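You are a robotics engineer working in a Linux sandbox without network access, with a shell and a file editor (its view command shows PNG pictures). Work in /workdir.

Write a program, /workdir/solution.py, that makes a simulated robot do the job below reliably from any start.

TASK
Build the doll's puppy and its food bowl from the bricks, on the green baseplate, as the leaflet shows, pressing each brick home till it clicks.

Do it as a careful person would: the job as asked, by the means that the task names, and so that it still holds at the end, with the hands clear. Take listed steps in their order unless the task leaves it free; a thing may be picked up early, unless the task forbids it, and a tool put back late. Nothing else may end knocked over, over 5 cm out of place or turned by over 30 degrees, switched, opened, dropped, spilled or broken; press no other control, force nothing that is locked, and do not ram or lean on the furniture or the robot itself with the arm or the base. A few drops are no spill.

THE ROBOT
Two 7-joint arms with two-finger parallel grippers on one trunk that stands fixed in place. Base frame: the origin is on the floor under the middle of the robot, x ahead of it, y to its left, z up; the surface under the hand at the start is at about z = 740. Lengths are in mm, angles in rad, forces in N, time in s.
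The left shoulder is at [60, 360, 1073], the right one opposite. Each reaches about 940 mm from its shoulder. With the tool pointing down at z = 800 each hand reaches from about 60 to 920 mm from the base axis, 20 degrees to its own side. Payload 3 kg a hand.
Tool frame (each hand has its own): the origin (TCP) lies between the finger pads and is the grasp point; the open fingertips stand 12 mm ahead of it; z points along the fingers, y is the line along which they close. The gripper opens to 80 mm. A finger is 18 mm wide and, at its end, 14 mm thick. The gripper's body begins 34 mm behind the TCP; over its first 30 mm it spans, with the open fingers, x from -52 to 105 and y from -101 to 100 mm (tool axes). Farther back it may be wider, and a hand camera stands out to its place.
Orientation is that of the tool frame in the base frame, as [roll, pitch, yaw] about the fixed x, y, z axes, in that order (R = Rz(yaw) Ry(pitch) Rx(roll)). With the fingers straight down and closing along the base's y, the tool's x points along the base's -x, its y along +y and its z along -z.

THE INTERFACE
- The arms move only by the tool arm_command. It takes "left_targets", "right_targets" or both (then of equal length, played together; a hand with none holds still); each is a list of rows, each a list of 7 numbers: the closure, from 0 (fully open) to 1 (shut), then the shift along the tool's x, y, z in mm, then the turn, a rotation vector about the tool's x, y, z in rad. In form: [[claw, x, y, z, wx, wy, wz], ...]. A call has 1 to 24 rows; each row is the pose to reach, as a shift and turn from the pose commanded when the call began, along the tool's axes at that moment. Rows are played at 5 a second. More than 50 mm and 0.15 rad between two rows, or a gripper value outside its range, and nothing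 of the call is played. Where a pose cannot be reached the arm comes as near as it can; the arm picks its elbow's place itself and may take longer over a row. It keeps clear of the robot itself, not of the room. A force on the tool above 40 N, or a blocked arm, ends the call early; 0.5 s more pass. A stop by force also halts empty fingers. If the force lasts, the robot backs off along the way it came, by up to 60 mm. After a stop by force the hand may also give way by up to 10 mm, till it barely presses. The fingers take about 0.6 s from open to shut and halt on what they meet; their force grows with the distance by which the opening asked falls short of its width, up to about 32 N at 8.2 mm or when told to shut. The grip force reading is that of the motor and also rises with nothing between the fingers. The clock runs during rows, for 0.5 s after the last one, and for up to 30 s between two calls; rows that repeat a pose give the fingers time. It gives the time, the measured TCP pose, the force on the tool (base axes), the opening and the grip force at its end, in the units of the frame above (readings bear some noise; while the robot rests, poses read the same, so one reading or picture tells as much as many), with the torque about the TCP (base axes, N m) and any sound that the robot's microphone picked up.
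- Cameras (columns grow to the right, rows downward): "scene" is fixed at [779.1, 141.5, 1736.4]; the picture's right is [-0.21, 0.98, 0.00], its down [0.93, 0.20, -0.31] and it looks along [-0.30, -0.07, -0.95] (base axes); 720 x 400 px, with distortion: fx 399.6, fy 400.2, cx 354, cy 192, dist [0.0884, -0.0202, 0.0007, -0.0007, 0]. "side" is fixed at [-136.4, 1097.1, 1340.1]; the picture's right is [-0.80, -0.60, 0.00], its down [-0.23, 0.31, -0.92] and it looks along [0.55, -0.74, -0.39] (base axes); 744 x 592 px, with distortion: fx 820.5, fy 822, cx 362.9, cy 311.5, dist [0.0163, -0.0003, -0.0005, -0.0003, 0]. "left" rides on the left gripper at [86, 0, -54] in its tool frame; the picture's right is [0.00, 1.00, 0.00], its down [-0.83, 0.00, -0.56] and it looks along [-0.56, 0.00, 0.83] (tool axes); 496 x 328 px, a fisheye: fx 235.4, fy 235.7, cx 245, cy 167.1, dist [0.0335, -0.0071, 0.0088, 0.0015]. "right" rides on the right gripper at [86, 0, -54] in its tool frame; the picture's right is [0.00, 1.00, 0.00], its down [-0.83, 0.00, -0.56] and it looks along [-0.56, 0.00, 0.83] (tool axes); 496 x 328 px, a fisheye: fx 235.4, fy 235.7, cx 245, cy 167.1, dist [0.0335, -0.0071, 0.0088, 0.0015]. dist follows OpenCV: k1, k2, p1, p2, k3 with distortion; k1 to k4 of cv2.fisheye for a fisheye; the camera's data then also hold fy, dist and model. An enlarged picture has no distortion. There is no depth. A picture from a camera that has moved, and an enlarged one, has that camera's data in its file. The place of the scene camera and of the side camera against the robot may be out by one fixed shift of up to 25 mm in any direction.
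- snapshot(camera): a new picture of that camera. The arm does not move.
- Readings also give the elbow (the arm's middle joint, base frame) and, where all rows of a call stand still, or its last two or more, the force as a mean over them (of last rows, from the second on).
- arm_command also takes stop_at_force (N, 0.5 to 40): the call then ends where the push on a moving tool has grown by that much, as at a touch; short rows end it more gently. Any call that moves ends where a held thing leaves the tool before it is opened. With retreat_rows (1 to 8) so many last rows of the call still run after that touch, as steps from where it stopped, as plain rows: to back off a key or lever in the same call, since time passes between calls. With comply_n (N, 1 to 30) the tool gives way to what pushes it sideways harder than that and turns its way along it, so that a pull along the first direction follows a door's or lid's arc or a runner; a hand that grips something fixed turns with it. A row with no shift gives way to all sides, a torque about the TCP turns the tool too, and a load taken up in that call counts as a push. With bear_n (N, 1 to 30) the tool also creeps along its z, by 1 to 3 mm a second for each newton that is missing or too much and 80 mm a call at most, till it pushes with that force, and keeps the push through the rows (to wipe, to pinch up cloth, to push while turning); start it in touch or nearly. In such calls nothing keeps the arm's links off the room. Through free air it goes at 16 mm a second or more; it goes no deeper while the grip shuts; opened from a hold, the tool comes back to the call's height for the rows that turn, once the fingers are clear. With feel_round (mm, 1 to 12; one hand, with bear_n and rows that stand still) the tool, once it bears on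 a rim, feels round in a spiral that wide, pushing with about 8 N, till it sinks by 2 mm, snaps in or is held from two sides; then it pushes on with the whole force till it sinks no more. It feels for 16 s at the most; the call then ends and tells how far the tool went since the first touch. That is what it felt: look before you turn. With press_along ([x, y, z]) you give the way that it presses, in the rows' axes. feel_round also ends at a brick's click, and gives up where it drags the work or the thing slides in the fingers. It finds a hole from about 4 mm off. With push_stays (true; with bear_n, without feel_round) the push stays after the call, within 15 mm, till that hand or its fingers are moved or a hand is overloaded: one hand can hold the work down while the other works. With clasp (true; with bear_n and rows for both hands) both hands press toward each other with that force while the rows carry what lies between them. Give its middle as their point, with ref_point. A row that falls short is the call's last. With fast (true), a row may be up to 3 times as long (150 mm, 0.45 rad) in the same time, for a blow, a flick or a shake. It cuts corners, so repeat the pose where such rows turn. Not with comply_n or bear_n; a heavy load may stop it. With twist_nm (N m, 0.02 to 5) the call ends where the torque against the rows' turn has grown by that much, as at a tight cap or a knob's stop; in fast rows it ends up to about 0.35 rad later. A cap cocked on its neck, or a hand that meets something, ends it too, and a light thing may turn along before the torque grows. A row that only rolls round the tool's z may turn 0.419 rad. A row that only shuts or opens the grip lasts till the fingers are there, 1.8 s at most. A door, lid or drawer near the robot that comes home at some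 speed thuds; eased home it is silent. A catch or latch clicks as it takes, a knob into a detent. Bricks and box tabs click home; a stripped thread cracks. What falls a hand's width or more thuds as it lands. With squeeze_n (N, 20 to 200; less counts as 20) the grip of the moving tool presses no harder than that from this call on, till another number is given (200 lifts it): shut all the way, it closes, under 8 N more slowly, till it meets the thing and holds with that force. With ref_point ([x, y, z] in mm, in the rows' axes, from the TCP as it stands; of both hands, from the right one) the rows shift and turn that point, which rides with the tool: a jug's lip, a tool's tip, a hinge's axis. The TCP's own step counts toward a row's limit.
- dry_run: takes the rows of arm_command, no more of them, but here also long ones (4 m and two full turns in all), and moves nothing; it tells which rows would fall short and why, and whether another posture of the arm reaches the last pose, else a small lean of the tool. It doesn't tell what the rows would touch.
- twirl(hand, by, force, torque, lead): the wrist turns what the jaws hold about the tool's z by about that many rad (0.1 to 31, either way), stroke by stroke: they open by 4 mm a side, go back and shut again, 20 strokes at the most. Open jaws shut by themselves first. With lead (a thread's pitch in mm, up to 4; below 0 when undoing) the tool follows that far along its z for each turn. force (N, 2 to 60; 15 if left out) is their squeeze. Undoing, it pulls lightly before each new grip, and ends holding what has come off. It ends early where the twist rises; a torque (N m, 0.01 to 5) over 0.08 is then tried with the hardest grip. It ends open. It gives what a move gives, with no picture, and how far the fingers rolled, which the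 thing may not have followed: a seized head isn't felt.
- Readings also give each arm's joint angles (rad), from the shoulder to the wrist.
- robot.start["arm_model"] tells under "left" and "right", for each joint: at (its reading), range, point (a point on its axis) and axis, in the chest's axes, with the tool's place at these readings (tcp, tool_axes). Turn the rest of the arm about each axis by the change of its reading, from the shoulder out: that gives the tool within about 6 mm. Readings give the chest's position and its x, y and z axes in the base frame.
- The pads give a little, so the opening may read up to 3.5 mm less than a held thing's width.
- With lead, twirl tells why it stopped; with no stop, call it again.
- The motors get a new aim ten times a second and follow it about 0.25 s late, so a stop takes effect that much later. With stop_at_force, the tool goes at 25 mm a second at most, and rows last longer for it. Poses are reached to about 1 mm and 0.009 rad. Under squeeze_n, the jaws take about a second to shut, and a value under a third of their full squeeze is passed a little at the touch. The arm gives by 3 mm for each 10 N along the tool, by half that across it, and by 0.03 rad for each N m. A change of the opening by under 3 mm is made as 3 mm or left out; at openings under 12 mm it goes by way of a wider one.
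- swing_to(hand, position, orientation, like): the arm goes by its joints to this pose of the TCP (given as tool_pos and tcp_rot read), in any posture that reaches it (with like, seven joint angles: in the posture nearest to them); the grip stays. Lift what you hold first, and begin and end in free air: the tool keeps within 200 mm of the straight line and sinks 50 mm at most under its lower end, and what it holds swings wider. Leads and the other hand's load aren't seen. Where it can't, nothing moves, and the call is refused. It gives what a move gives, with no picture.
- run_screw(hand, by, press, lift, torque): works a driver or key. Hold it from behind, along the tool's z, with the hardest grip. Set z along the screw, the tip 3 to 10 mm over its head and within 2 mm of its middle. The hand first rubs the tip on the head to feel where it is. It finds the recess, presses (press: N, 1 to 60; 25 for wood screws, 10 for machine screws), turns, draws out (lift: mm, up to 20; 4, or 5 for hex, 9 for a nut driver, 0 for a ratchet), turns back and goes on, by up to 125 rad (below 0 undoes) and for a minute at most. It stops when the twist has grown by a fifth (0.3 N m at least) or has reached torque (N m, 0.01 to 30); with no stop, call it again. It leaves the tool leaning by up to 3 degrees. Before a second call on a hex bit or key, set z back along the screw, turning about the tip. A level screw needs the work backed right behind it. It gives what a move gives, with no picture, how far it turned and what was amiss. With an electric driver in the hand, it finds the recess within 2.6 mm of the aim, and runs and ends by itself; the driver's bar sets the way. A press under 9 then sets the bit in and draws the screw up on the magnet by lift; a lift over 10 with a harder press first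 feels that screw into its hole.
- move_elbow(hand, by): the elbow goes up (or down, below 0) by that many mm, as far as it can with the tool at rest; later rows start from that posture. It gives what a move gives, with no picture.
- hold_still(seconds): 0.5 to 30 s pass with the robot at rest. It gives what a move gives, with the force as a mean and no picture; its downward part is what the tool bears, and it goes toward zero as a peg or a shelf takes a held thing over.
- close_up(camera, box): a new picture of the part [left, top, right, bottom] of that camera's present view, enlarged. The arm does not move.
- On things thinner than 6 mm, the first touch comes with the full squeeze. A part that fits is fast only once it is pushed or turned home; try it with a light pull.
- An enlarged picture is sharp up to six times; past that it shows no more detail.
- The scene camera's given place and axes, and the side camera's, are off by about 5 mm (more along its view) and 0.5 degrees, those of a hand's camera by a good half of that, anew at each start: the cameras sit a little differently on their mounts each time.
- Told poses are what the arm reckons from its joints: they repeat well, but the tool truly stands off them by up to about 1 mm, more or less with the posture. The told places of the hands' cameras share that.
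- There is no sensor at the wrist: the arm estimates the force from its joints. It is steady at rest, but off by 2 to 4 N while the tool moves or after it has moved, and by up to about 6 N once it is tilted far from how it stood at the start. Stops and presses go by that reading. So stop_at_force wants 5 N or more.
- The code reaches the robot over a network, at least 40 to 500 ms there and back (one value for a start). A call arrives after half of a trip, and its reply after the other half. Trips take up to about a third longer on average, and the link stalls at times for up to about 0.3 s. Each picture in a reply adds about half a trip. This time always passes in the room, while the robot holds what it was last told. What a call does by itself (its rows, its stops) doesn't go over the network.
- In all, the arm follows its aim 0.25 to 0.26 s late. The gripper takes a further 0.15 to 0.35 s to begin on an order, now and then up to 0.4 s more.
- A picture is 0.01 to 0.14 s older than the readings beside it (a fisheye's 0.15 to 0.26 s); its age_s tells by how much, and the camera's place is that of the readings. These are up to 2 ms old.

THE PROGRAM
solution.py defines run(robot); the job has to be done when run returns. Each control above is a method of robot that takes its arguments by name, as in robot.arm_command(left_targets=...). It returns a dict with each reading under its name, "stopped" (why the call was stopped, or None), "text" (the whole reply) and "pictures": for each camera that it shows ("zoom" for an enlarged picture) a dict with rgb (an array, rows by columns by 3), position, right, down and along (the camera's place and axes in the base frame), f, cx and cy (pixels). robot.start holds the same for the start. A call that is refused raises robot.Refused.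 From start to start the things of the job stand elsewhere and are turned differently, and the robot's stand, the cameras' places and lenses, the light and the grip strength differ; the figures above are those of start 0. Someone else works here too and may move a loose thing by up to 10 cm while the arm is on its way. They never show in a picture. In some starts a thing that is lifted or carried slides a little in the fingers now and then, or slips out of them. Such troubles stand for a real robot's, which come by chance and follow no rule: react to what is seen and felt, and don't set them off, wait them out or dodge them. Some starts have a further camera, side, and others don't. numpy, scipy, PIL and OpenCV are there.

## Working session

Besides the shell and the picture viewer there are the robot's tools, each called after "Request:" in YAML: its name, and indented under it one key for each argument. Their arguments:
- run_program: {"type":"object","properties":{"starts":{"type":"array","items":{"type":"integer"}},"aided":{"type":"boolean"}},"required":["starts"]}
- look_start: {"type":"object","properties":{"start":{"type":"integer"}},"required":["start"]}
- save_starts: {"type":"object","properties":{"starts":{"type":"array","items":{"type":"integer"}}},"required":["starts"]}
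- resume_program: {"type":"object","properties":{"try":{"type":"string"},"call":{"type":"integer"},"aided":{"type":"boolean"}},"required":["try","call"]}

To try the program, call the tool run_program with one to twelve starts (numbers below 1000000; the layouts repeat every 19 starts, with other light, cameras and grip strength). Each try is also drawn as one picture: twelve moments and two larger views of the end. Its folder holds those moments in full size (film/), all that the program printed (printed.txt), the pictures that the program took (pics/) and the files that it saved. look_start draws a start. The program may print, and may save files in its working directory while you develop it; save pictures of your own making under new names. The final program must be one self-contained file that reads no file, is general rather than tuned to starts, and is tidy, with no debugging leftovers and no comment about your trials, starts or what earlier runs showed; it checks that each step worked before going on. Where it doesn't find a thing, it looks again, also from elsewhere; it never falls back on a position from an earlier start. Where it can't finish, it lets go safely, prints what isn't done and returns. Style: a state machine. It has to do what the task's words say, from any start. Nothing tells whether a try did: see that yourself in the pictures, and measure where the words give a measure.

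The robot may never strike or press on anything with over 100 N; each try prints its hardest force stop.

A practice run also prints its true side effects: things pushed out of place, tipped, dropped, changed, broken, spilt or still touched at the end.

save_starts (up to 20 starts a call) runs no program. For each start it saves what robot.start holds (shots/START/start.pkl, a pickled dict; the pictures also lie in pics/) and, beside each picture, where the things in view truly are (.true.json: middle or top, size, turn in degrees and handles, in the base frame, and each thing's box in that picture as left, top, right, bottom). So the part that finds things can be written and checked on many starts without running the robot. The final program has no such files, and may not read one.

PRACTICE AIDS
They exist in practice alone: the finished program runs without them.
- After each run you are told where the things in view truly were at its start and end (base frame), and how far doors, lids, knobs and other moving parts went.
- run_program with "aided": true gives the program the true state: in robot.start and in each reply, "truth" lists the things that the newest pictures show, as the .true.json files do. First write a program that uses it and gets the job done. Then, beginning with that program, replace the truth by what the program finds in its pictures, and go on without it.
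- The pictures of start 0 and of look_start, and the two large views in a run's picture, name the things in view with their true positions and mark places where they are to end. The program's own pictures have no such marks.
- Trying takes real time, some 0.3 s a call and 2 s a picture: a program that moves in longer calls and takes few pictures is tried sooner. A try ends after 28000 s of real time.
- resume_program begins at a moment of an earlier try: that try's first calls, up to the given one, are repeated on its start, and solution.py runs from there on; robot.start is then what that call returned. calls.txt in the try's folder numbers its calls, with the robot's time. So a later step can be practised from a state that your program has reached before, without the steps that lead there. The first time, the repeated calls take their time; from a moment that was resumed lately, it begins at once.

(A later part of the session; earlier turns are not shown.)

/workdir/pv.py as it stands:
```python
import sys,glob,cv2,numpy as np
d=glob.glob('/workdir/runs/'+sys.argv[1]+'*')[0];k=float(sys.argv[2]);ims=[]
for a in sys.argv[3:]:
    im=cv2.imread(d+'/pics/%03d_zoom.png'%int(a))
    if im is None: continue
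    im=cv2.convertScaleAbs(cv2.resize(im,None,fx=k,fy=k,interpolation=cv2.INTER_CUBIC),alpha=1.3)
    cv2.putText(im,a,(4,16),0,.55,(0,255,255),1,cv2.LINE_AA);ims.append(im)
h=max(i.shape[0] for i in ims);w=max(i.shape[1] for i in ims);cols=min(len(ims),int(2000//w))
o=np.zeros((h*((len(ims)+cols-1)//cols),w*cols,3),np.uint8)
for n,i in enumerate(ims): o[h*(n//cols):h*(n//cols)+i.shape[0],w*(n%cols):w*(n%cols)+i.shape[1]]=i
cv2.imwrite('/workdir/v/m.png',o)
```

View /workdir/v/m.png

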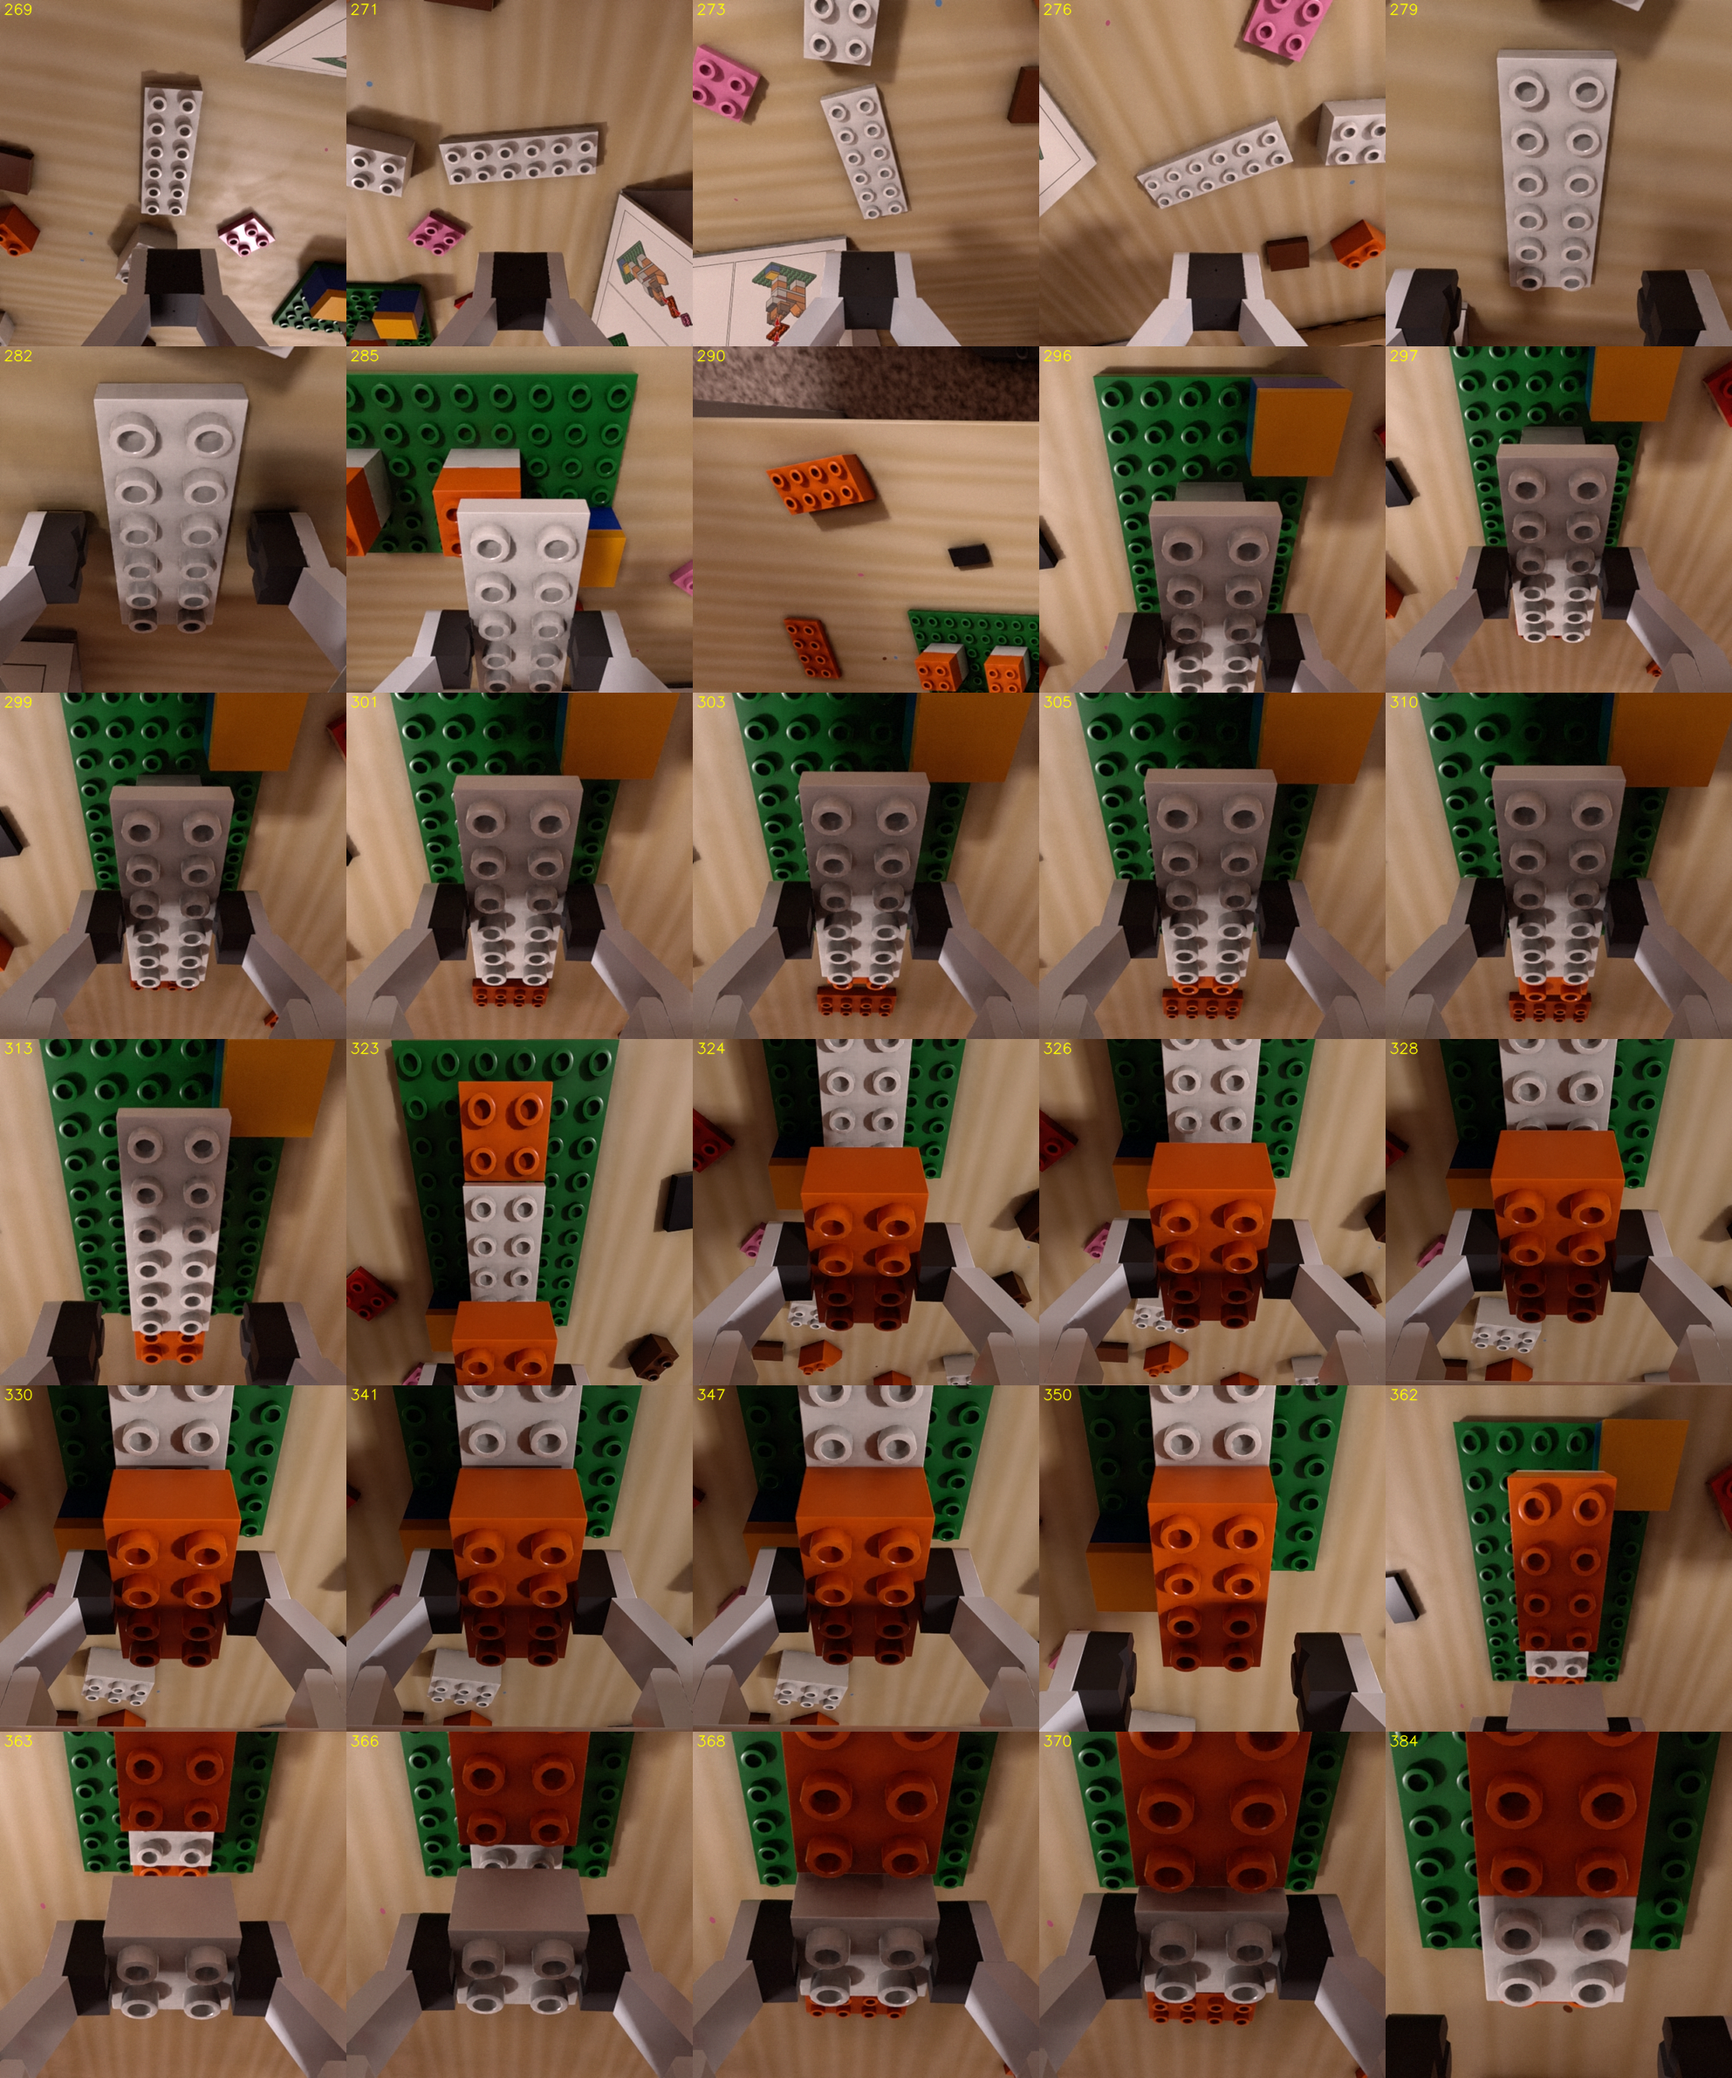

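```bash
cd /workdir; cat src/c_finding.py; sed -n '/^class Table/,/def next_job/p' src/e_planning.py | head -120
```

```text
# ---------------------------------------------------------------- finding things on the table


def plan_view(views, low, high, grain=0.5):
    """Pictures taken from one place, joined into one that looks straight down on the table.

    It spans the rectangle from low to high (x, y) at the given mm per pixel, with the
    base's y to the right and its x downward.  What no picture shows stays black.
    """
    eye = views[0].eye
    pose = np.array([[0, 1, 0, eye[0]], [1, 0, 0, eye[1]], [0, 0, -1, eye[2]], [0, 0, 0, 1.0]])
    rows, columns = ((np.asarray(high) - low) / grain).astype(int)
    plan = View(None, pose, (eye[2] - TABLE) / grain, (eye[:2] - low)[::-1] / grain, views[0].gripper)
    total, weight = np.zeros((rows, columns, 3), np.float32), np.zeros((rows, columns), np.float32)
    for view in views:
        mapping = plan.matrix @ pose[:3, :3].T @ view.pose[:3, :3] @ np.linalg.inv(view.matrix)
        inside = np.zeros(view.rgb.shape[:2], np.uint8)
        inside[2:-2, 2:-2] = view.rgb[2:-2, 2:-2].any(-1)
        share = np.minimum(cv2.distanceTransform(inside, cv2.DIST_C, 3), 20)
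        share = cv2.warpPerspective(share, mapping, (columns, rows))
        shrink = 0.4 * grain * view.focal / (eye[2] - TABLE)
        source = cv2.GaussianBlur(view.rgb, (0, 0), shrink) if shrink > 0.6 else view.rgb
        total += cv2.warpPerspective(source, mapping, (columns, rows)) * share[..., None]
        weight += share
    plan.rgb = (total / np.maximum(weight, 1e-6)[..., None]).astype(np.uint8)
    return plan


# Each colour as it looks beside wood of the first colour, with its range from shade to full light.
PALETTE = [("wood", (170, 135, 100), 0.5, 1.5), ("wood", (112, 80, 56), 0.65, 1.2),
           ("white", (176, 158, 154), 0.5, 1.6), ("orange", (178, 63, 7), 0.6, 1.45),
           ("yellow", (190, 113, 4), 0.55, 1.45), ("brown", (86, 37, 17), 0.4, 1.4),
           ("red", (125, 9, 8), 0.35, 1.6), ("pink", (195, 80, 112), 0.5, 1.4),
           ("blue", (14, 34, 105), 0.35, 1.7), ("green", (14, 70, 22), 0.4, 1.8),
           ("black", (29, 21, 23), 0.3, 1.8)]
COLOURS = [*dict.fromkeys(entry[0] for entry in PALETTE), "unseen"]
WOOD, UNSEEN = COLOURS.index("wood"), COLOURS.index("unseen")
FAMILIES = [("white",), ("orange",), ("yellow",), ("brown", "black"), ("red",), ("pink",), ("blue",)]
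FAINT, FAIRLY, CLEARLY = 0.25, 0.36, 0.42   # scores of how well a thing is seen
LEAFLET_HEIGHT, LEAFLET_LEAN = 310.0, np.radians(28)
LOW_CLUTTER, TALL_CLUTTER = 30.0, 70.0


def colour_table():
    """The nearest palette colour for every RGB value, in steps of four."""
    samples = [(COLOURS.index(name), np.array(rgb) * light) for name, rgb, dim, bright in PALETTE
               for light in np.geomspace(dim, bright, 14)]
    tree = cKDTree(np.log(np.array([rgb for _, rgb in samples]) + 30.0))
    cube = np.moveaxis(np.mgrid[2:320:4, 2:320:4, 2:320:4], 0, -1)
    return np.array([index for index, _ in samples], np.uint8)[tree.query(np.log(cube + 30.0))[1]]


COLOUR_TABLE = colour_table()


def wood_colour(rgb):
    """The table's colour in a picture that shows a good deal of it."""
    pixels = cv2.blur(rgb, (5, 5))[::4, ::4].reshape(-1, 3).astype(float)
    pixels = pixels[(pixels.min(1) > 20) & (pixels.max(1) < 250)]
    tint = np.log(pixels[:, [0, 2]] / pixels[:, 1:2])
    middle = np.array([0.28, -0.33])
    for radius in (0.17, 0.13, 0.1, 0.1):
        near = np.linalg.norm(tint - middle, axis=1) < radius
        if near.sum() < 50:
            return np.array(PALETTE[0][1], float)
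        middle = np.median(tint[near], axis=0)
    return np.median(pixels[near], axis=0)


def colour_labels(view):
    """The colour of each pixel as an index of COLOURS; the fingers count as unseen."""
    balanced = cv2.GaussianBlur(view.rgb, (0, 0), 1.0) * (PALETTE[0][1] / wood_colour(view.rgb))
    steps = np.minimum(balanced / 4, len(COLOUR_TABLE) - 1).astype(int)
    labels = cv2.medianBlur(COLOUR_TABLE[steps[..., 0], steps[..., 1], steps[..., 2]], 5)
    tool, opening = view.gripper
    fingers = covered_by(view, [apply(tool, list(product(*ranges))) for ranges in finger_blocks(opening + 1)])
    labels[cv2.dilate(fingers | ~view.rgb.any(-1), disc(2)) > 0] = UNSEEN
    return labels


def labelled(labels, colours):
    return np.uint8(np.isin(labels, [COLOURS.index(colour) for colour in colours]))


def disc(radius):
    return cv2.getStructuringElement(cv2.MORPH_ELLIPSE, (2 * int(round(radius)) + 1,) * 2)


def values_at(image, view, points):
    pixels = np.int32(np.rint(view.project(points)))
    inside = view.contains(pixels, 0)
    return image[pixels[..., 1] * inside, pixels[..., 0] * inside] * inside


def outline(view, shape, pose):
    return cv2.convexHull(np.int32(np.rint(view.project(apply(pose, shape.hull)))))[:, 0]


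def covered_by(view, hulls):
    """The pixels that lie inside any of the given sets of points."""
    mask = np.zeros(view.rgb.shape[:2], np.uint8)
    for hull in hulls:
        cv2.fillConvexPoly(mask, cv2.convexHull(np.int32(np.rint(view.project(hull)))), 1)
    return mask


def silhouettes(view, bodies):
    return covered_by(view, [apply(pose, shape.hull) for shape, pose in bodies])


def match_outline(plan, blob, shape):
    """The upright poses in which a shape's outline covers a blob best."""
    rows, columns = np.nonzero(blob)
    spot = plan.on_plane([columns.mean(), rows.mean()], TABLE + shape.height / 2)
    pad = int(np.linalg.norm(shape.half) * plan.scale(spot)) + 25
    gain = np.float32(blob[rows.min():rows.max() + 1, columns.min():columns.max() + 1]) - 0.5
    gain = cv2.copyMakeBorder(gain, pad, pad, pad, pad, cv2.BORDER_CONSTANT, value=-0.5)[::2, ::2]
    corner = np.array([columns.min(), rows.min()]) - pad
    poses, scores = [], []
    for yaw in np.arange(0, shape.period, np.pi / 24):
        pose = level(*spot[:2], TABLE, yaw)
        polygon = outline(plan, shape, pose)
        origin = polygon.min(0)
        stamp = np.zeros((np.ptp(polygon, axis=0) // 2 + 1)[::-1], np.float32)
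        cv2.fillConvexPoly(stamp, (polygon - origin) // 2, 1.0)
        _, score, _, at = cv2.minMaxLoc(cv2.matchTemplate(gain, stamp, cv2.TM_CCORR))
        slide = plan.on_plane([corner + 2 * np.array(at), origin], TABLE + shape.height / 2)
        poses.append(shift(*(slide[0] - slide[1])) @ pose)
        scores.append(score)
    scores = np.array(scores)
    peaks = np.flatnonzero((scores >= np.roll(scores, 1)) & (scores > np.roll(scores, -1)))
    return [poses[i] for i in sorted(peaks, key=lambda i: -scores[i])[:4] if scores[i] > 0.75 * scores.max()]


def fit_standing(view, parts, pose, reach, others=()):
    """The pose and the score of a body that stands on the table near a given pose."""
    spacing = max(0.7, reach / 8)
    edges = visible_edges(view, parts, pose, others)
    if len(edges) < 20:
        return pose, 0.0
    pose = search_pose(view, edges, pose, [reach, reach, 0, 0, 0, 0.1], spacing)
    edges = visible_edges(view, parts, pose, others)
    pose = refine_pose([(view, edges)], pose, pose, [3, 3, 0.5, 1e-5, 1e-5, 0.2], 1.5 * spacing)
    return pose, balanced_support(view, edges, pose)


def fit_piece(view, kind, pose, reach, others=()):
    pose, score = fit_standing(view, [(kind.shape, np.eye(4))], pose, reach, others)
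    doubt = support(view, kind.shape.absent_studs, pose)
    if not len(kind.shape.studs):
        doubt = max(doubt, support(view, kind.shape.underside, raised(pose, kind.shape.height)))
    return Piece(kind, levelled(pose, TABLE), score * (1 - doubt))


def best_row(view, parts, pose, others=()):
    """A baseplate's pose, or one a stud's pitch off it if the picture holds more evidence for that."""
    poses = [pose @ shift(PITCH * x, PITCH * y) for x, y in ((0, 0), (1, 0), (-1, 0), (0, 1), (0, -1))]
    edges = [visible_edges(view, parts, at, others) for at in poses]
    evidence = np.array([len(seen) * (support(view, seen, at) - FAINT) for seen, at in zip(edges, poses)])
    evidence[0] += 0.04 * abs(evidence[0])
    return poses[evidence.argmax()]


def find_baseplate(plan, labels, parts, former):
    """The pose and the score of the baseplate, with what is built on it, in a plan view."""
    scale = plan.scale([0, 0, TABLE])
    green = cv2.morphologyEx(labelled(labels, ["green"]), cv2.MORPH_OPEN, disc(3 * scale))
    bridged = cv2.dilate(green, np.ones((int(45 * scale),) * 2, np.uint8))
    count, blobs = cv2.connectedComponents(bridged)
    guesses = [] if former is None else [former]
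    for blob in ((blobs == index) & green for index in range(1, count)):
        if 0.35 < blob.sum() / (BASEPLATE.shape.area * scale ** 2) < 1.5:
            filled = cv2.fillConvexPoly(np.zeros_like(green), cv2.convexHull(cv2.findNonZero(blob)), 1)
            guesses += match_outline(plan, filled, BASEPLATE.shape)

    def in_view(pose):
        return plan.contains(outline(plan, BASEPLATE.shape, pose), -4 * scale).all()

    fits = [(None, 0.0)]
    for pose in filter(in_view, guesses):
        pose = pose if former is None else Piece(BASEPLATE, pose).pose_like(former)
        for _ in range(5):
            fitted, score = fit_standing(plan, parts, pose, 8.0)
            pose = best_row(plan, parts, fitted)
            if apart(pose, fitted) < 1:
                fits.append((pose, score * in_view(pose)))
                break
    return max(fits, key=lambda fit: fit[1])


def find_pieces(plan, labels):
    """The pieces that stand on the wood in a plan view."""
    scale = plan.scale([0, 0, TABLE])
    found = []
    for family in FAMILIES:
        kinds = [kind for kind in KINDS if kind.colour in family]
        areas = [kind.shape.area * scale ** 2 for kind in kinds]
        mask = cv2.morphologyEx(labelled(labels, family), cv2.MORPH_CLOSE, disc(1.5 * scale))
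        for _ in range(3):
            mask = cv2.morphologyEx(mask, cv2.MORPH_OPEN, disc(3 * scale))
            _, blobs, stats, _ = cv2.connectedComponentsWithStats(mask)
            mask[:] = 0
            for index, (left, top, width, height, area) in enumerate(stats[1:], 1):
                if not 0.5 * min(areas) < area < 4 * max(areas):
                    continue
                margin = int(30 * scale)
                window = (slice(max(top - margin, 0), top + height + margin),
                          slice(max(left - margin, 0), left + width + margin))
                view, blob = plan.crop(*window), np.uint8(blobs[window] == index)
                pieces = explain_blob(view, labels[window], blob, kinds)
                best = max(pieces, key=lambda piece: piece.score, default=None)
                if best is not None and best.score > FAINT:
                    found.append(best)
                    mask[window] |= blob > cv2.dilate(silhouettes(view, [best.body]), disc(2 * scale))
    return found


def is_gone(plan, labels, piece):
    """Whether a plan view shows bare wood where a piece was."""
    wood = labels[silhouettes(plan, [piece.body]) > 0] == WOOD
    return wood.sum() > 0.4 * cv2.contourArea(outline(plan, *piece.body))


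def explain_blob(plan, labels, blob, kinds):
    """The pieces that may account for a blob of colour, scored by edges, colour and extent."""
    scale = plan.scale([0, 0, TABLE])
    for kind in kinds:
        if blob.sum() < 0.5 * kind.shape.area * scale ** 2:
            continue
        for pose in match_outline(plan, blob, kind.shape):
            piece = fit_piece(plan, kind, pose, 3.0)
            if not plan.contains(outline(plan, *piece.body)).all():
                continue
            inside = silhouettes(plan, [piece.body])
            rim = cv2.dilate(inside, disc(5 * scale)) > cv2.dilate(inside, disc(1.5 * scale))
            if np.mean(labels[rim] == WOOD) < 0.35 or np.mean(labels[rim] == UNSEEN) > 0.1:
                continue
            own_colour = np.mean(labels[inside > 0] == COLOURS.index(kind.colour))
            piece.score *= (0.3 + 0.45 * blob[inside > 0].mean() + 0.25 * own_colour) * (1 - blob[rim].mean())
            yield piece


def columns_over(points, height):
    """Points that fill the space from the table up to a height over the given places."""
    return np.vstack([points + [0, 0, up] for up in np.linspace(0, height, int(height / 10) + 1)])


def find_leaflets(plan, labels, behind):
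    """Points on the printed boards that lean back beyond a given x; each has a straight foot with wood before it."""
    scale = plan.scale([0, 0, TABLE])
    _, down, grain = plan.slopes(1.5)
    contrast = np.linalg.norm(down, axis=-1)
    ridges = (contrast > 3 * grain) & (contrast == ndimage.maximum_filter1d(contrast, int(4 * scale), axis=0))
    lines = cv2.HoughLinesP(cv2.dilate(np.uint8(ridges), disc(1)), 1, np.pi / 720, int(60 * scale),
                            minLineLength=70 * scale, maxLineGap=12 * scale)
    paper, boards = labelled(labels, ["white", "green"]), []
    for a, b in plan.on_plane(np.reshape([] if lines is None else lines, (-1, 2, 2)), TABLE):
        length = np.linalg.norm(b - a)
        back = np.sign(b[1] - a[1]) * np.array([b[1] - a[1], a[0] - b[0], 0]) / length
        foot = np.linspace(a, b, int(length / 10) + 2)
        wood, near, far = (values_at(mask, plan, foot + np.linspace(*span, 6)[:, None, None] * back).mean()
                           for mask, span in ((labels == WOOD, (-18, -6)), (paper, (3, 20)), (paper, (40, 60))))
        if back[0] > 0.8 and max(a[0], b[0]) > behind and wood > 0.75 and near > 0.3 and far > 0.2:
            depths = np.arange(-6, 9, 0.5)
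            on_paper = values_at(paper, plan, foot + depths[:, None, None] * back)
            foot += ndimage.median_filter(depths[on_paper.argmax(0)] * on_paper.any(0), 7)[:, None] * back
            rise = back * np.sin(LEAFLET_LEAN) + [0, 0, np.cos(LEAFLET_LEAN)]
            boards.append(np.vstack([foot + rise * up for up in np.arange(0, LEAFLET_HEIGHT, 10.0)]))
    return boards


def find_clutter(plan, labels, explained):
    """Points that bound whatever else stands on the table; brightly coloured things count as tall."""
    scale = plan.scale([0, 0, TABLE])
    free = cv2.dilate(explained, disc(9 * scale)) == 0
    stride = int(7 * scale)
    points = []
    for names, height, width in ((("brown", "black"), LOW_CLUTTER, 1.5),
                                 (("yellow", "pink", "red", "orange", "green", "blue"), TALL_CLUTTER, 4)):
        mask = cv2.morphologyEx(labelled(labels, names) & free, cv2.MORPH_OPEN, disc(width * scale))
        _, blobs, stats, _ = cv2.connectedComponentsWithStats(mask)
        mask &= stats[blobs, cv2.CC_STAT_AREA] > 100 * scale ** 2
        rims = cv2.findContours(mask, cv2.RETR_EXTERNAL, cv2.CHAIN_APPROX_NONE)[0]
        pixels = np.vstack([np.empty((0, 2))] + [rim[::stride, 0] for rim in rims])
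        points.append(columns_over(plan.on_plane(pixels, TABLE), height))
    return np.vstack(points)


class Table:
    """What is known of the things on the table."""

    def __init__(self, hands):
        self.hands = hands
        self.base = None
        self.built, self.loose, self.tried = [], [], []
        self.leaflets = self.clutter = np.empty((0, 3))
        self.known_top = np.empty((0, 2), np.float32)

    @property
    def open_seats(self):
        return [seat for seat in PLAN if seat not in self.built]

    def parts(self, seats=None):
        """The baseplate and the pieces on it as shapes with poses in the baseplate's frame."""
        seats = self.built if seats is None else seats
        return [(BASEPLATE.shape, np.eye(4))] + [(seat.kind.shape, seat.pose) for seat in seats]

    def bodies(self, seats=None):
        return [] if self.base is None else [(shape, self.base @ at) for shape, at in self.parts(seats)]

    def obstacles(self, without=None, seats=None):
        bodies = self.bodies(seats) + [piece.body for piece in self.loose if piece is not without]
        return np.vstack([self.leaflets, self.clutter] + [apply(at, shape.surface) for shape, at in bodies])

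    def sure_of(self, kind):
        """The loose pieces of a kind that were seen well, but no more than the open seats call for."""
        pieces = sorted((piece for piece in self.loose if piece.kind is kind), key=lambda piece: -piece.score)
        return [piece for piece in pieces if piece.score > FAIRLY][:self.wanted(kind)]

    def wanted(self, kind):
        return sum(seat.kind is kind for seat in self.open_seats)

    def missing(self):
        return [kind for kind in KINDS if len(self.sure_of(kind)) < self.wanted(kind)]

    def known(self):
        built = [Piece(seat.kind, self.base @ seat.pose) for seat in self.built]
        return [Piece(BASEPLATE, self.base)] + built + [piece for kind in KINDS for piece in self.sure_of(kind)]

    def locate_baseplate(self, scans):
        """Brings the baseplate's pose up to date from (plan view, labels) pairs."""
        pose, score = max((find_baseplate(*scan, self.parts(), self.base) for scan in scans), key=lambda fit: fit[1])
        if score > FAINT:
            self.base = levelled(pose, TABLE)
            if not self.built:
                self.base = min(Piece(BASEPLATE, self.base).like_poses(), key=self.remoteness)

    def take_stock(self, scans):
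        """Brings the baseplate's pose and the loose pieces up to date."""
        self.locate_baseplate(scans)
        found = []
        for plan, labels in scans:
            labels = np.where(silhouettes(plan, self.bodies()), UNSEEN, labels)
            found += find_pieces(plan, labels)
            self.loose = [piece for piece in self.loose if not is_gone(plan, labels, piece)]
        for piece in sorted(found, key=lambda piece: -piece.score):
            rivals = [other for other in self.loose if apart(piece.pose, other.pose) < 18]
            if not any(other.astray or other.score > piece.score for other in rivals):
                self.loose = [other for other in self.loose if other not in rivals] + [piece]

    def admit(self, piece):
        """Takes in a piece that was looked at from all sides, in place of what it was taken for before."""
        known = self.known()
        self.loose = [other for other in self.loose if other in known or apart(piece.pose, other.pose) > 25] + [piece]
        distance = np.linalg.norm(self.clutter[:, :2] - piece.pose[:2, 3], axis=1)
        self.clutter = self.clutter[distance > np.linalg.norm(piece.kind.shape.half) + 20]

    def take_surroundings(self, scans):
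        """Notes the leaflets, the clutter, and where there surely is table top."""
        bodies = self.bodies() + [piece.body for piece in self.loose]
        boards, clutter = [], []
        for plan, labels in scans:
            taken = silhouettes(plan, bodies)
            found = find_leaflets(plan, np.where(taken, WOOD, labels), self.base[0, 3])
            clutter.append(find_clutter(plan, labels, taken | covered_by(plan, found)))
            boards += found
        self.leaflets, self.clutter = thinned(boards), thinned(clutter)
        sure = [self.base] + [piece.pose for piece in self.loose if piece.score > FAIRLY]
        self.known_top = np.vstack([self.known_top, np.float32(sure)[:, :2, 3]])

    def remoteness(self, base):
        """How far the arms have to stretch to build on a baseplate in this pose."""
        return sum(min(np.linalg.norm((base @ seat.pose)[:2, 3] - hand.shoulder[:2]) for hand in self.hands) ** 8
                   for seat in PLAN)

    def open_side(self, seat):
        """The direction (x, y in the seat's frame) away from the built pieces that stand against a seat."""
        away = np.zeros(2)
        for other in self.built:
            corners = apply(inverse(seat.pose) @ other.pose, other.kind.shape.hull)
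            low, high = corners.min(0), corners.max(0)
            gaps = np.maximum(low[:2], -high[:2]) - seat.kind.shape.half
            if high[2] > STUD_HEIGHT + 1 and gaps.max() < 1 and gaps.min() < -1:
                away[gaps.argmax()] -= np.sign(low[gaps.argmax()])
        return away

    def seat_grips(self, seat, hand, seats=None):
        """The grips with which a hand can set a piece on its seat, and what each costs there."""
        points = nearby(self.obstacles(seats=seats), self.base, 260)
        options = []
        for grip in grips_on(seat.kind.shape, (0, -3.5, 3.5), (0, -10, 10, -20, 20)):
            tool = self.base @ seat.pose @ grip.hold
            slack = min(hand.slack(tool), hand.slack(raised(tool, 45)))
            cost = grip.cost + max(0, 40 - slack)
            if slack < 8 or (options and cost > min(cost for _, cost in options) + 40):
                continue
            if room_at_seat(tool, grip, points) >= LEAST_ROOM:
                options.append((grip, cost))
        return options

    def was_tried(self, tool):
        """How often a piece was gone for with about this tool pose, in vain."""
        return sum(apart(tool, old) < 40 and abs(wrap(heading(tool) - heading(old))) < 0.3 for old in self.tried)

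    def picks(self, hand, piece, grips, points):
        """The ways in which a hand can take a piece with the given (grip, cost) pairs."""
        points = nearby(points, piece.pose, 320)
        for source, (grip, cost) in product(piece.like_poses(), grips):
```

```bash
cd /workdir; cat src/b_vision.py; sed -n '/^PLAN/,/^]/p' src/a_model.py; python3 pv.py 034_start52 1 243 247 251 255 262 263 264 265 290 291 292 293
```

```text
# ---------------------------------------------------------------- fitting edges in pictures

BINS = 12


class View:
    """A picture without distortion, its camera's pose (x right, y down, z ahead) and its gripper (pose, opening)."""

    def __init__(self, rgb, pose, focal, centre, gripper):
        self.rgb, self.pose, self.focal, self.centre = rgb, pose, focal, np.asarray(centre, float)
        self.gripper = gripper
        self.eye = pose[:3, 3]
        self.matrix = np.array([[focal, 0, centre[0]], [0, focal, centre[1]], [0, 0, 1.0]])
        self._slopes, self._votes = {}, {}

    def project(self, points):
        local = apply(inverse(self.pose), points)
        return self.centre + self.focal * local[..., :2] / np.maximum(local[..., 2:], 1.0)

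    def on_plane(self, pixels, z):
        pixels = np.asarray(pixels, float)
        rays = np.concatenate([(pixels - self.centre) / self.focal, np.ones_like(pixels[..., :1])], -1)
        rays = rays @ self.pose[:3, :3].T
        return self.eye + rays * (z - self.eye[2]) / rays[..., 2:]

    def contains(self, pixels, margin=3):
        size = np.array(self.rgb.shape[1::-1])
        return np.all((pixels >= margin) & (pixels < size - margin), axis=-1)

    def crop(self, rows, columns):
        centre = self.centre - [columns.start, rows.start]
        return View(self.rgb[rows, columns], self.pose, self.focal, centre, self.gripper)

    def scale(self, point):
        """Pixels per mm at a point."""
        return self.focal / ((point - self.eye) @ self.pose[:3, 2])

    def slopes(self, blur):
        """The colour gradients and the strength that sets an edge apart from the grain."""
        if blur not in self._slopes:
            tone = np.log(cv2.GaussianBlur(self.rgb.astype(np.float32), (0, 0), blur) + 24.0)
            across = cv2.Sobel(tone, cv2.CV_32F, 1, 0, scale=blur / 8)
            down = cv2.Sobel(tone, cv2.CV_32F, 0, 1, scale=blur / 8)
            grain = np.median(np.sqrt((across[::3, ::3] ** 2 + down[::3, ::3] ** 2).sum(-1)))
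            self._slopes[blur] = across, down, 0.012 + 1.5 * float(grain)
        return self._slopes[blur]

    def votes(self, blur):
        """For each edge direction, how much each pixel looks like such an edge (0 to 1)."""
        if blur not in self._votes:
            across, down, grain = self.slopes(blur)
            xx, xy, yy = ((a * b).sum(-1) for a, b in ((across, across), (across, down), (down, down)))
            maps = []
            for angle in np.arange(BINS) * np.pi / BINS:
                c, s = np.float32(np.cos(angle)), np.float32(np.sin(angle))
                normal = np.maximum(c * c * xx + 2 * c * s * xy + s * s * yy, 0)
                maps.append(normal / (normal + 4 * np.maximum(xx + yy - normal, 0) + grain ** 2))
            self._votes[blur] = np.stack(maps)
        return self._votes[blur]


def shaded_by_solid(planes, eye, points):
    """Which points a convex solid hides from the eye."""
    start = planes[:, :3] @ eye - planes[:, 3] + 0.08
    rate = (points - eye) @ planes[:, :3].T
    cross = -start / np.where(np.abs(rate) < 1e-9, 1e-9, rate)
    enter = np.where(rate < 0, cross, 0).max(1)
    leave = np.where(rate >= 0, cross, 1).min(1)
    return enter < np.minimum(leave, 1)


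def shaded_by_piece(shape, pose, eye, points):
    back = inverse(pose)
    eye, points = apply(back, eye), apply(back, points)
    hidden = shaded_by_solid(shape.planes, eye, points)
    if len(shape.studs) and eye[2] > shape.top:
        low, high = shape.studs.min(0), shape.studs.max(0)
        for z in np.linspace(shape.height, shape.top, 3):
            below = points[:, 2] < min(z + 0.01, shape.top - 0.1)
            part = (z - eye[2]) / np.minimum(points[:, 2:] - eye[2], -1e-6)
            at = eye[:2] + part * (points[:, :2] - eye[:2])
            stud = np.clip(low + np.round((at - low) / PITCH) * PITCH, low, high)
            hidden |= below & (np.linalg.norm(at - stud, axis=1) < STUD_RADII[0] + 0.3)
    return hidden


def in_picture(view, edges, pose):
    """The edges' pixels, their unit normals, and the pixels' derivatives by the body's six motions."""
    to_camera = inverse(view.pose) @ pose
    local = apply(to_camera, edges.points)
    depth = np.maximum(local[:, 2], 1.0)
    flat = local[:, :2] / depth[:, None]
    axes = to_camera[:3, :3]
    by_shift = (axes[:2] - flat[:, :, None] * axes[2]) * (view.focal / depth)[:, None, None]
    by_turn = np.cross(edges.points[:, None, :], by_shift)
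    along = np.einsum("nij,nj->ni", by_shift, edges.directions)
    normals = along[:, ::-1] * [1, -1] / (np.linalg.norm(along, axis=1, keepdims=True) + 1e-9)
    return view.centre + view.focal * flat, normals, np.concatenate([by_shift, by_turn], 2)


def in_sight(view, points, bodies):
    """Which points lie in a picture and are hidden neither by its gripper nor by the bodies (shape, pose)."""
    seen = view.contains(view.project(points))
    for shape, pose in bodies:
        seen[seen] = ~shaded_by_piece(shape, pose, view.eye, points[seen])
    back = inverse(view.gripper[0])
    for ranges in finger_blocks(view.gripper[1]) + [PALM]:
        planes = block(*ranges) + [0, 0, 0, 0.5]
        seen[seen] = ~shaded_by_solid(planes, apply(back, view.eye), apply(back, points[seen]))
    return seen


def visible_edges(view, parts, pose, others=()):
    """The edges that a view shows of a body made of parts (shape, pose in the body), among other bodies."""
    edges = Edges.joined([shape.edges_facing(apply(inverse(pose @ at), view.eye)).placed(at) for shape, at in parts])
    return edges[in_sight(view, apply(pose, edges.points), [(shape, pose @ at) for shape, at in parts] + list(others))]


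def edge_votes(view, pixels, normals, blur):
    """The picture's support for edges at the given pixels; any leading axes are kept."""
    votes = view.votes(blur)
    bins = np.round(np.arctan2(normals[:, 1], normals[:, 0]) * BINS / np.pi).astype(int) % BINS
    column = np.clip(np.rint(pixels[..., 0]).astype(np.int32), 0, votes.shape[2] - 1)
    row = np.clip(np.rint(pixels[..., 1]).astype(np.int32), 0, votes.shape[1] - 1)
    return votes[bins, row, column]


def blur_for(pixels):
    return min((1.0, 1.5, 2.2, 3.2, 4.5), key=lambda blur: abs(blur - pixels))


def search_pose(view, edges, pose, reach, spacing=0.7, most=260):
    """The best supported pose on a grid; reach gives the range of each of the six motions."""
    edges = edges[np.unique(np.linspace(0, len(edges) - 1, most).astype(int))]
    scale = view.scale(apply(pose, edges.points.mean(0)))
    lever = np.sqrt((edges.points ** 2).sum(1).mean())
    steps = np.r_[[spacing] * 3, [1.3 * spacing / lever] * 3]
    axes = [np.arange(-np.ceil(r / s), np.ceil(r / s) + 1) * s for r, s in zip(reach, steps)]
    shifts = np.stack(np.meshgrid(*axes[:3]), -1).reshape(-1, 3)
    best, best_score = pose, -np.inf
    for angles in np.stack(np.meshgrid(*axes[3:]), -1).reshape(-1, 3):
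        turned = pose @ turn(*angles)
        _, normals, _ = in_picture(view, edges, turned)
        points = apply(turned, edges.points) + (shifts @ pose[:3, :3].T)[:, None]
        score = edge_votes(view, view.project(points), normals, blur_for(0.45 * spacing * scale)).mean(1)
        if score.max() > best_score:
            best, best_score = pose @ shift(*shifts[score.argmax()]) @ turn(*angles), score.max()
    return best


def nearest_edges(view, pixels, normals, window, blur):
    """How far along its normal each sample lies from the picture's edge, and that edge's weight."""
    across, down, grain = view.slopes(blur)
    reach = np.linspace(-window, window, 2 * int(np.ceil(window / 0.6)) + 1)
    at = (pixels[:, None] + reach[:, None] * normals[:, None]).astype(np.float32)
    gx, gy = (cv2.remap(image, at[..., 0], at[..., 1], cv2.INTER_LINEAR) for image in (across, down))
    nx, ny = normals[:, 0, None, None], normals[:, 1, None, None]
    strength = ((gx * nx + gy * ny) ** 2).sum(-1)
    quality = strength / (strength + 4 * ((gx * ny - gy * nx) ** 2).sum(-1) + grain ** 2)
    strength = np.sqrt(strength)
    peak = (strength[:, 1:-1] >= strength[:, :-2]) & (strength[:, 1:-1] > strength[:, 2:])
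    merit = peak * (quality * strength ** 0.3 * np.exp(-(reach / window) ** 2))[:, 1:-1]
    rows, index = np.arange(len(pixels)), merit.argmax(1) + 1
    before, top, after = (strength[rows, index + k] for k in (-1, 0, 1))
    between = np.clip(0.5 * (after - before) / (2 * top - before - after + 1e-9), -0.5, 0.5)
    return reach[index] + between * (reach[1] - reach[0]), quality[rows, index] * peak.any(1)


def refine_pose(sightings, pose, prior, spread, window=1.0):
    """Least-squares pose from (view, edges) pairs, held to a prior pose by the given spread."""
    stiffness = np.diag(1.0 / np.square(spread))
    for width in window * np.array([1.0, 1.0, 0.7, 0.7, 0.5, 0.5]):
        matrix, pull = stiffness.copy(), stiffness @ offset(pose, prior)
        for view, edges in (sighting for sighting in sightings if len(sighting[1])):
            scale = view.scale(apply(pose, edges.points.mean(0)))
            pixels, normals, motion = in_picture(view, edges, pose)
            reach = max(width * scale, 1.8)
            error, weight = nearest_edges(view, pixels, normals, reach, blur_for(0.15 * scale))
            rows = np.einsum("ni,nij->nj", normals, motion)
            weight = weight / (1 + (error / (0.4 * reach)) ** 2) / (0.6 * scale) ** 2
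            matrix += rows.T @ (rows * weight[:, None])
            pull += rows.T @ (error * weight)
        pose = moved(pose, np.linalg.solve(matrix, pull))
    return pose


def support(view, edges, pose):
    """How well the picture bears out the edges at this pose, from 0 to 1."""
    if len(edges) < 8:
        return 0.0
    scale = view.scale(apply(pose, edges.points.mean(0)))
    pixels, normals, _ = in_picture(view, edges, pose)
    near = max(0.3 * scale, 1.1)
    error, weight = nearest_edges(view, pixels, normals, 2 * near, blur_for(0.15 * scale))
    return float(np.mean(weight * np.exp(-0.5 * (error / near) ** 2)))


def balanced_support(view, edges, pose):
    """Support in which studs and outer edges count alike, as studs also match one row off."""
    groups = [group for group in (edges[edges.on_stud], edges[~edges.on_stud]) if len(group) >= 8]
    return float(np.prod([support(view, group, pose) for group in groups]) ** (1 / len(groups))) if groups else 0.0


PLAN = [
    Seat(2, WHITE_2X2, -48, 0, 1), Seat(2, WHITE_2X2, 16, 0, 1),
    Seat(3, ORANGE_2X2, -48, 0, 4), Seat(3, ORANGE_2X2, 16, 0, 4),
    Seat(4, BLUE_2X2, 64, -32, 1), Seat(4, YELLOW_TILE, 64, -32, 4),
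    Seat(5, WHITE_2X6, -16, 0, 7, studs=8),
    Seat(6, ORANGE_2X4, -32, 0, 8, studs=8), Seat(6, WHITE_2X2, 16, 0, 8),
    Seat(7, BROWN_TILE, -16, 0, 11), Seat(7, RED_PLATE, 16, 0, 11),
    Seat(7, ORANGE_SLOPE, -48, 0, 11),
    Seat(8, WHITE_2X3, 24, 0, 12),
    Seat(9, ORANGE_PLATE, 16, 0, 15, crosswise=True),
    Seat(9, BLACK_TILE, 40, 0, 15, studs=2, crosswise=True, overhanging=True),
    Seat(10, ORANGE_2X2, 16, 0, 16),
    Seat(10, BROWN_1X2, 16, 24, 16, studs=2, overhanging=True),
    Seat(10, BROWN_1X2, 16, -24, 16, studs=2, overhanging=True),
    Seat(11, ORANGE_PLATE, 16, 0, 19, studs=8, crosswise=True), Seat(11, PINK_PLATE, 16, 0, 20),
]
```

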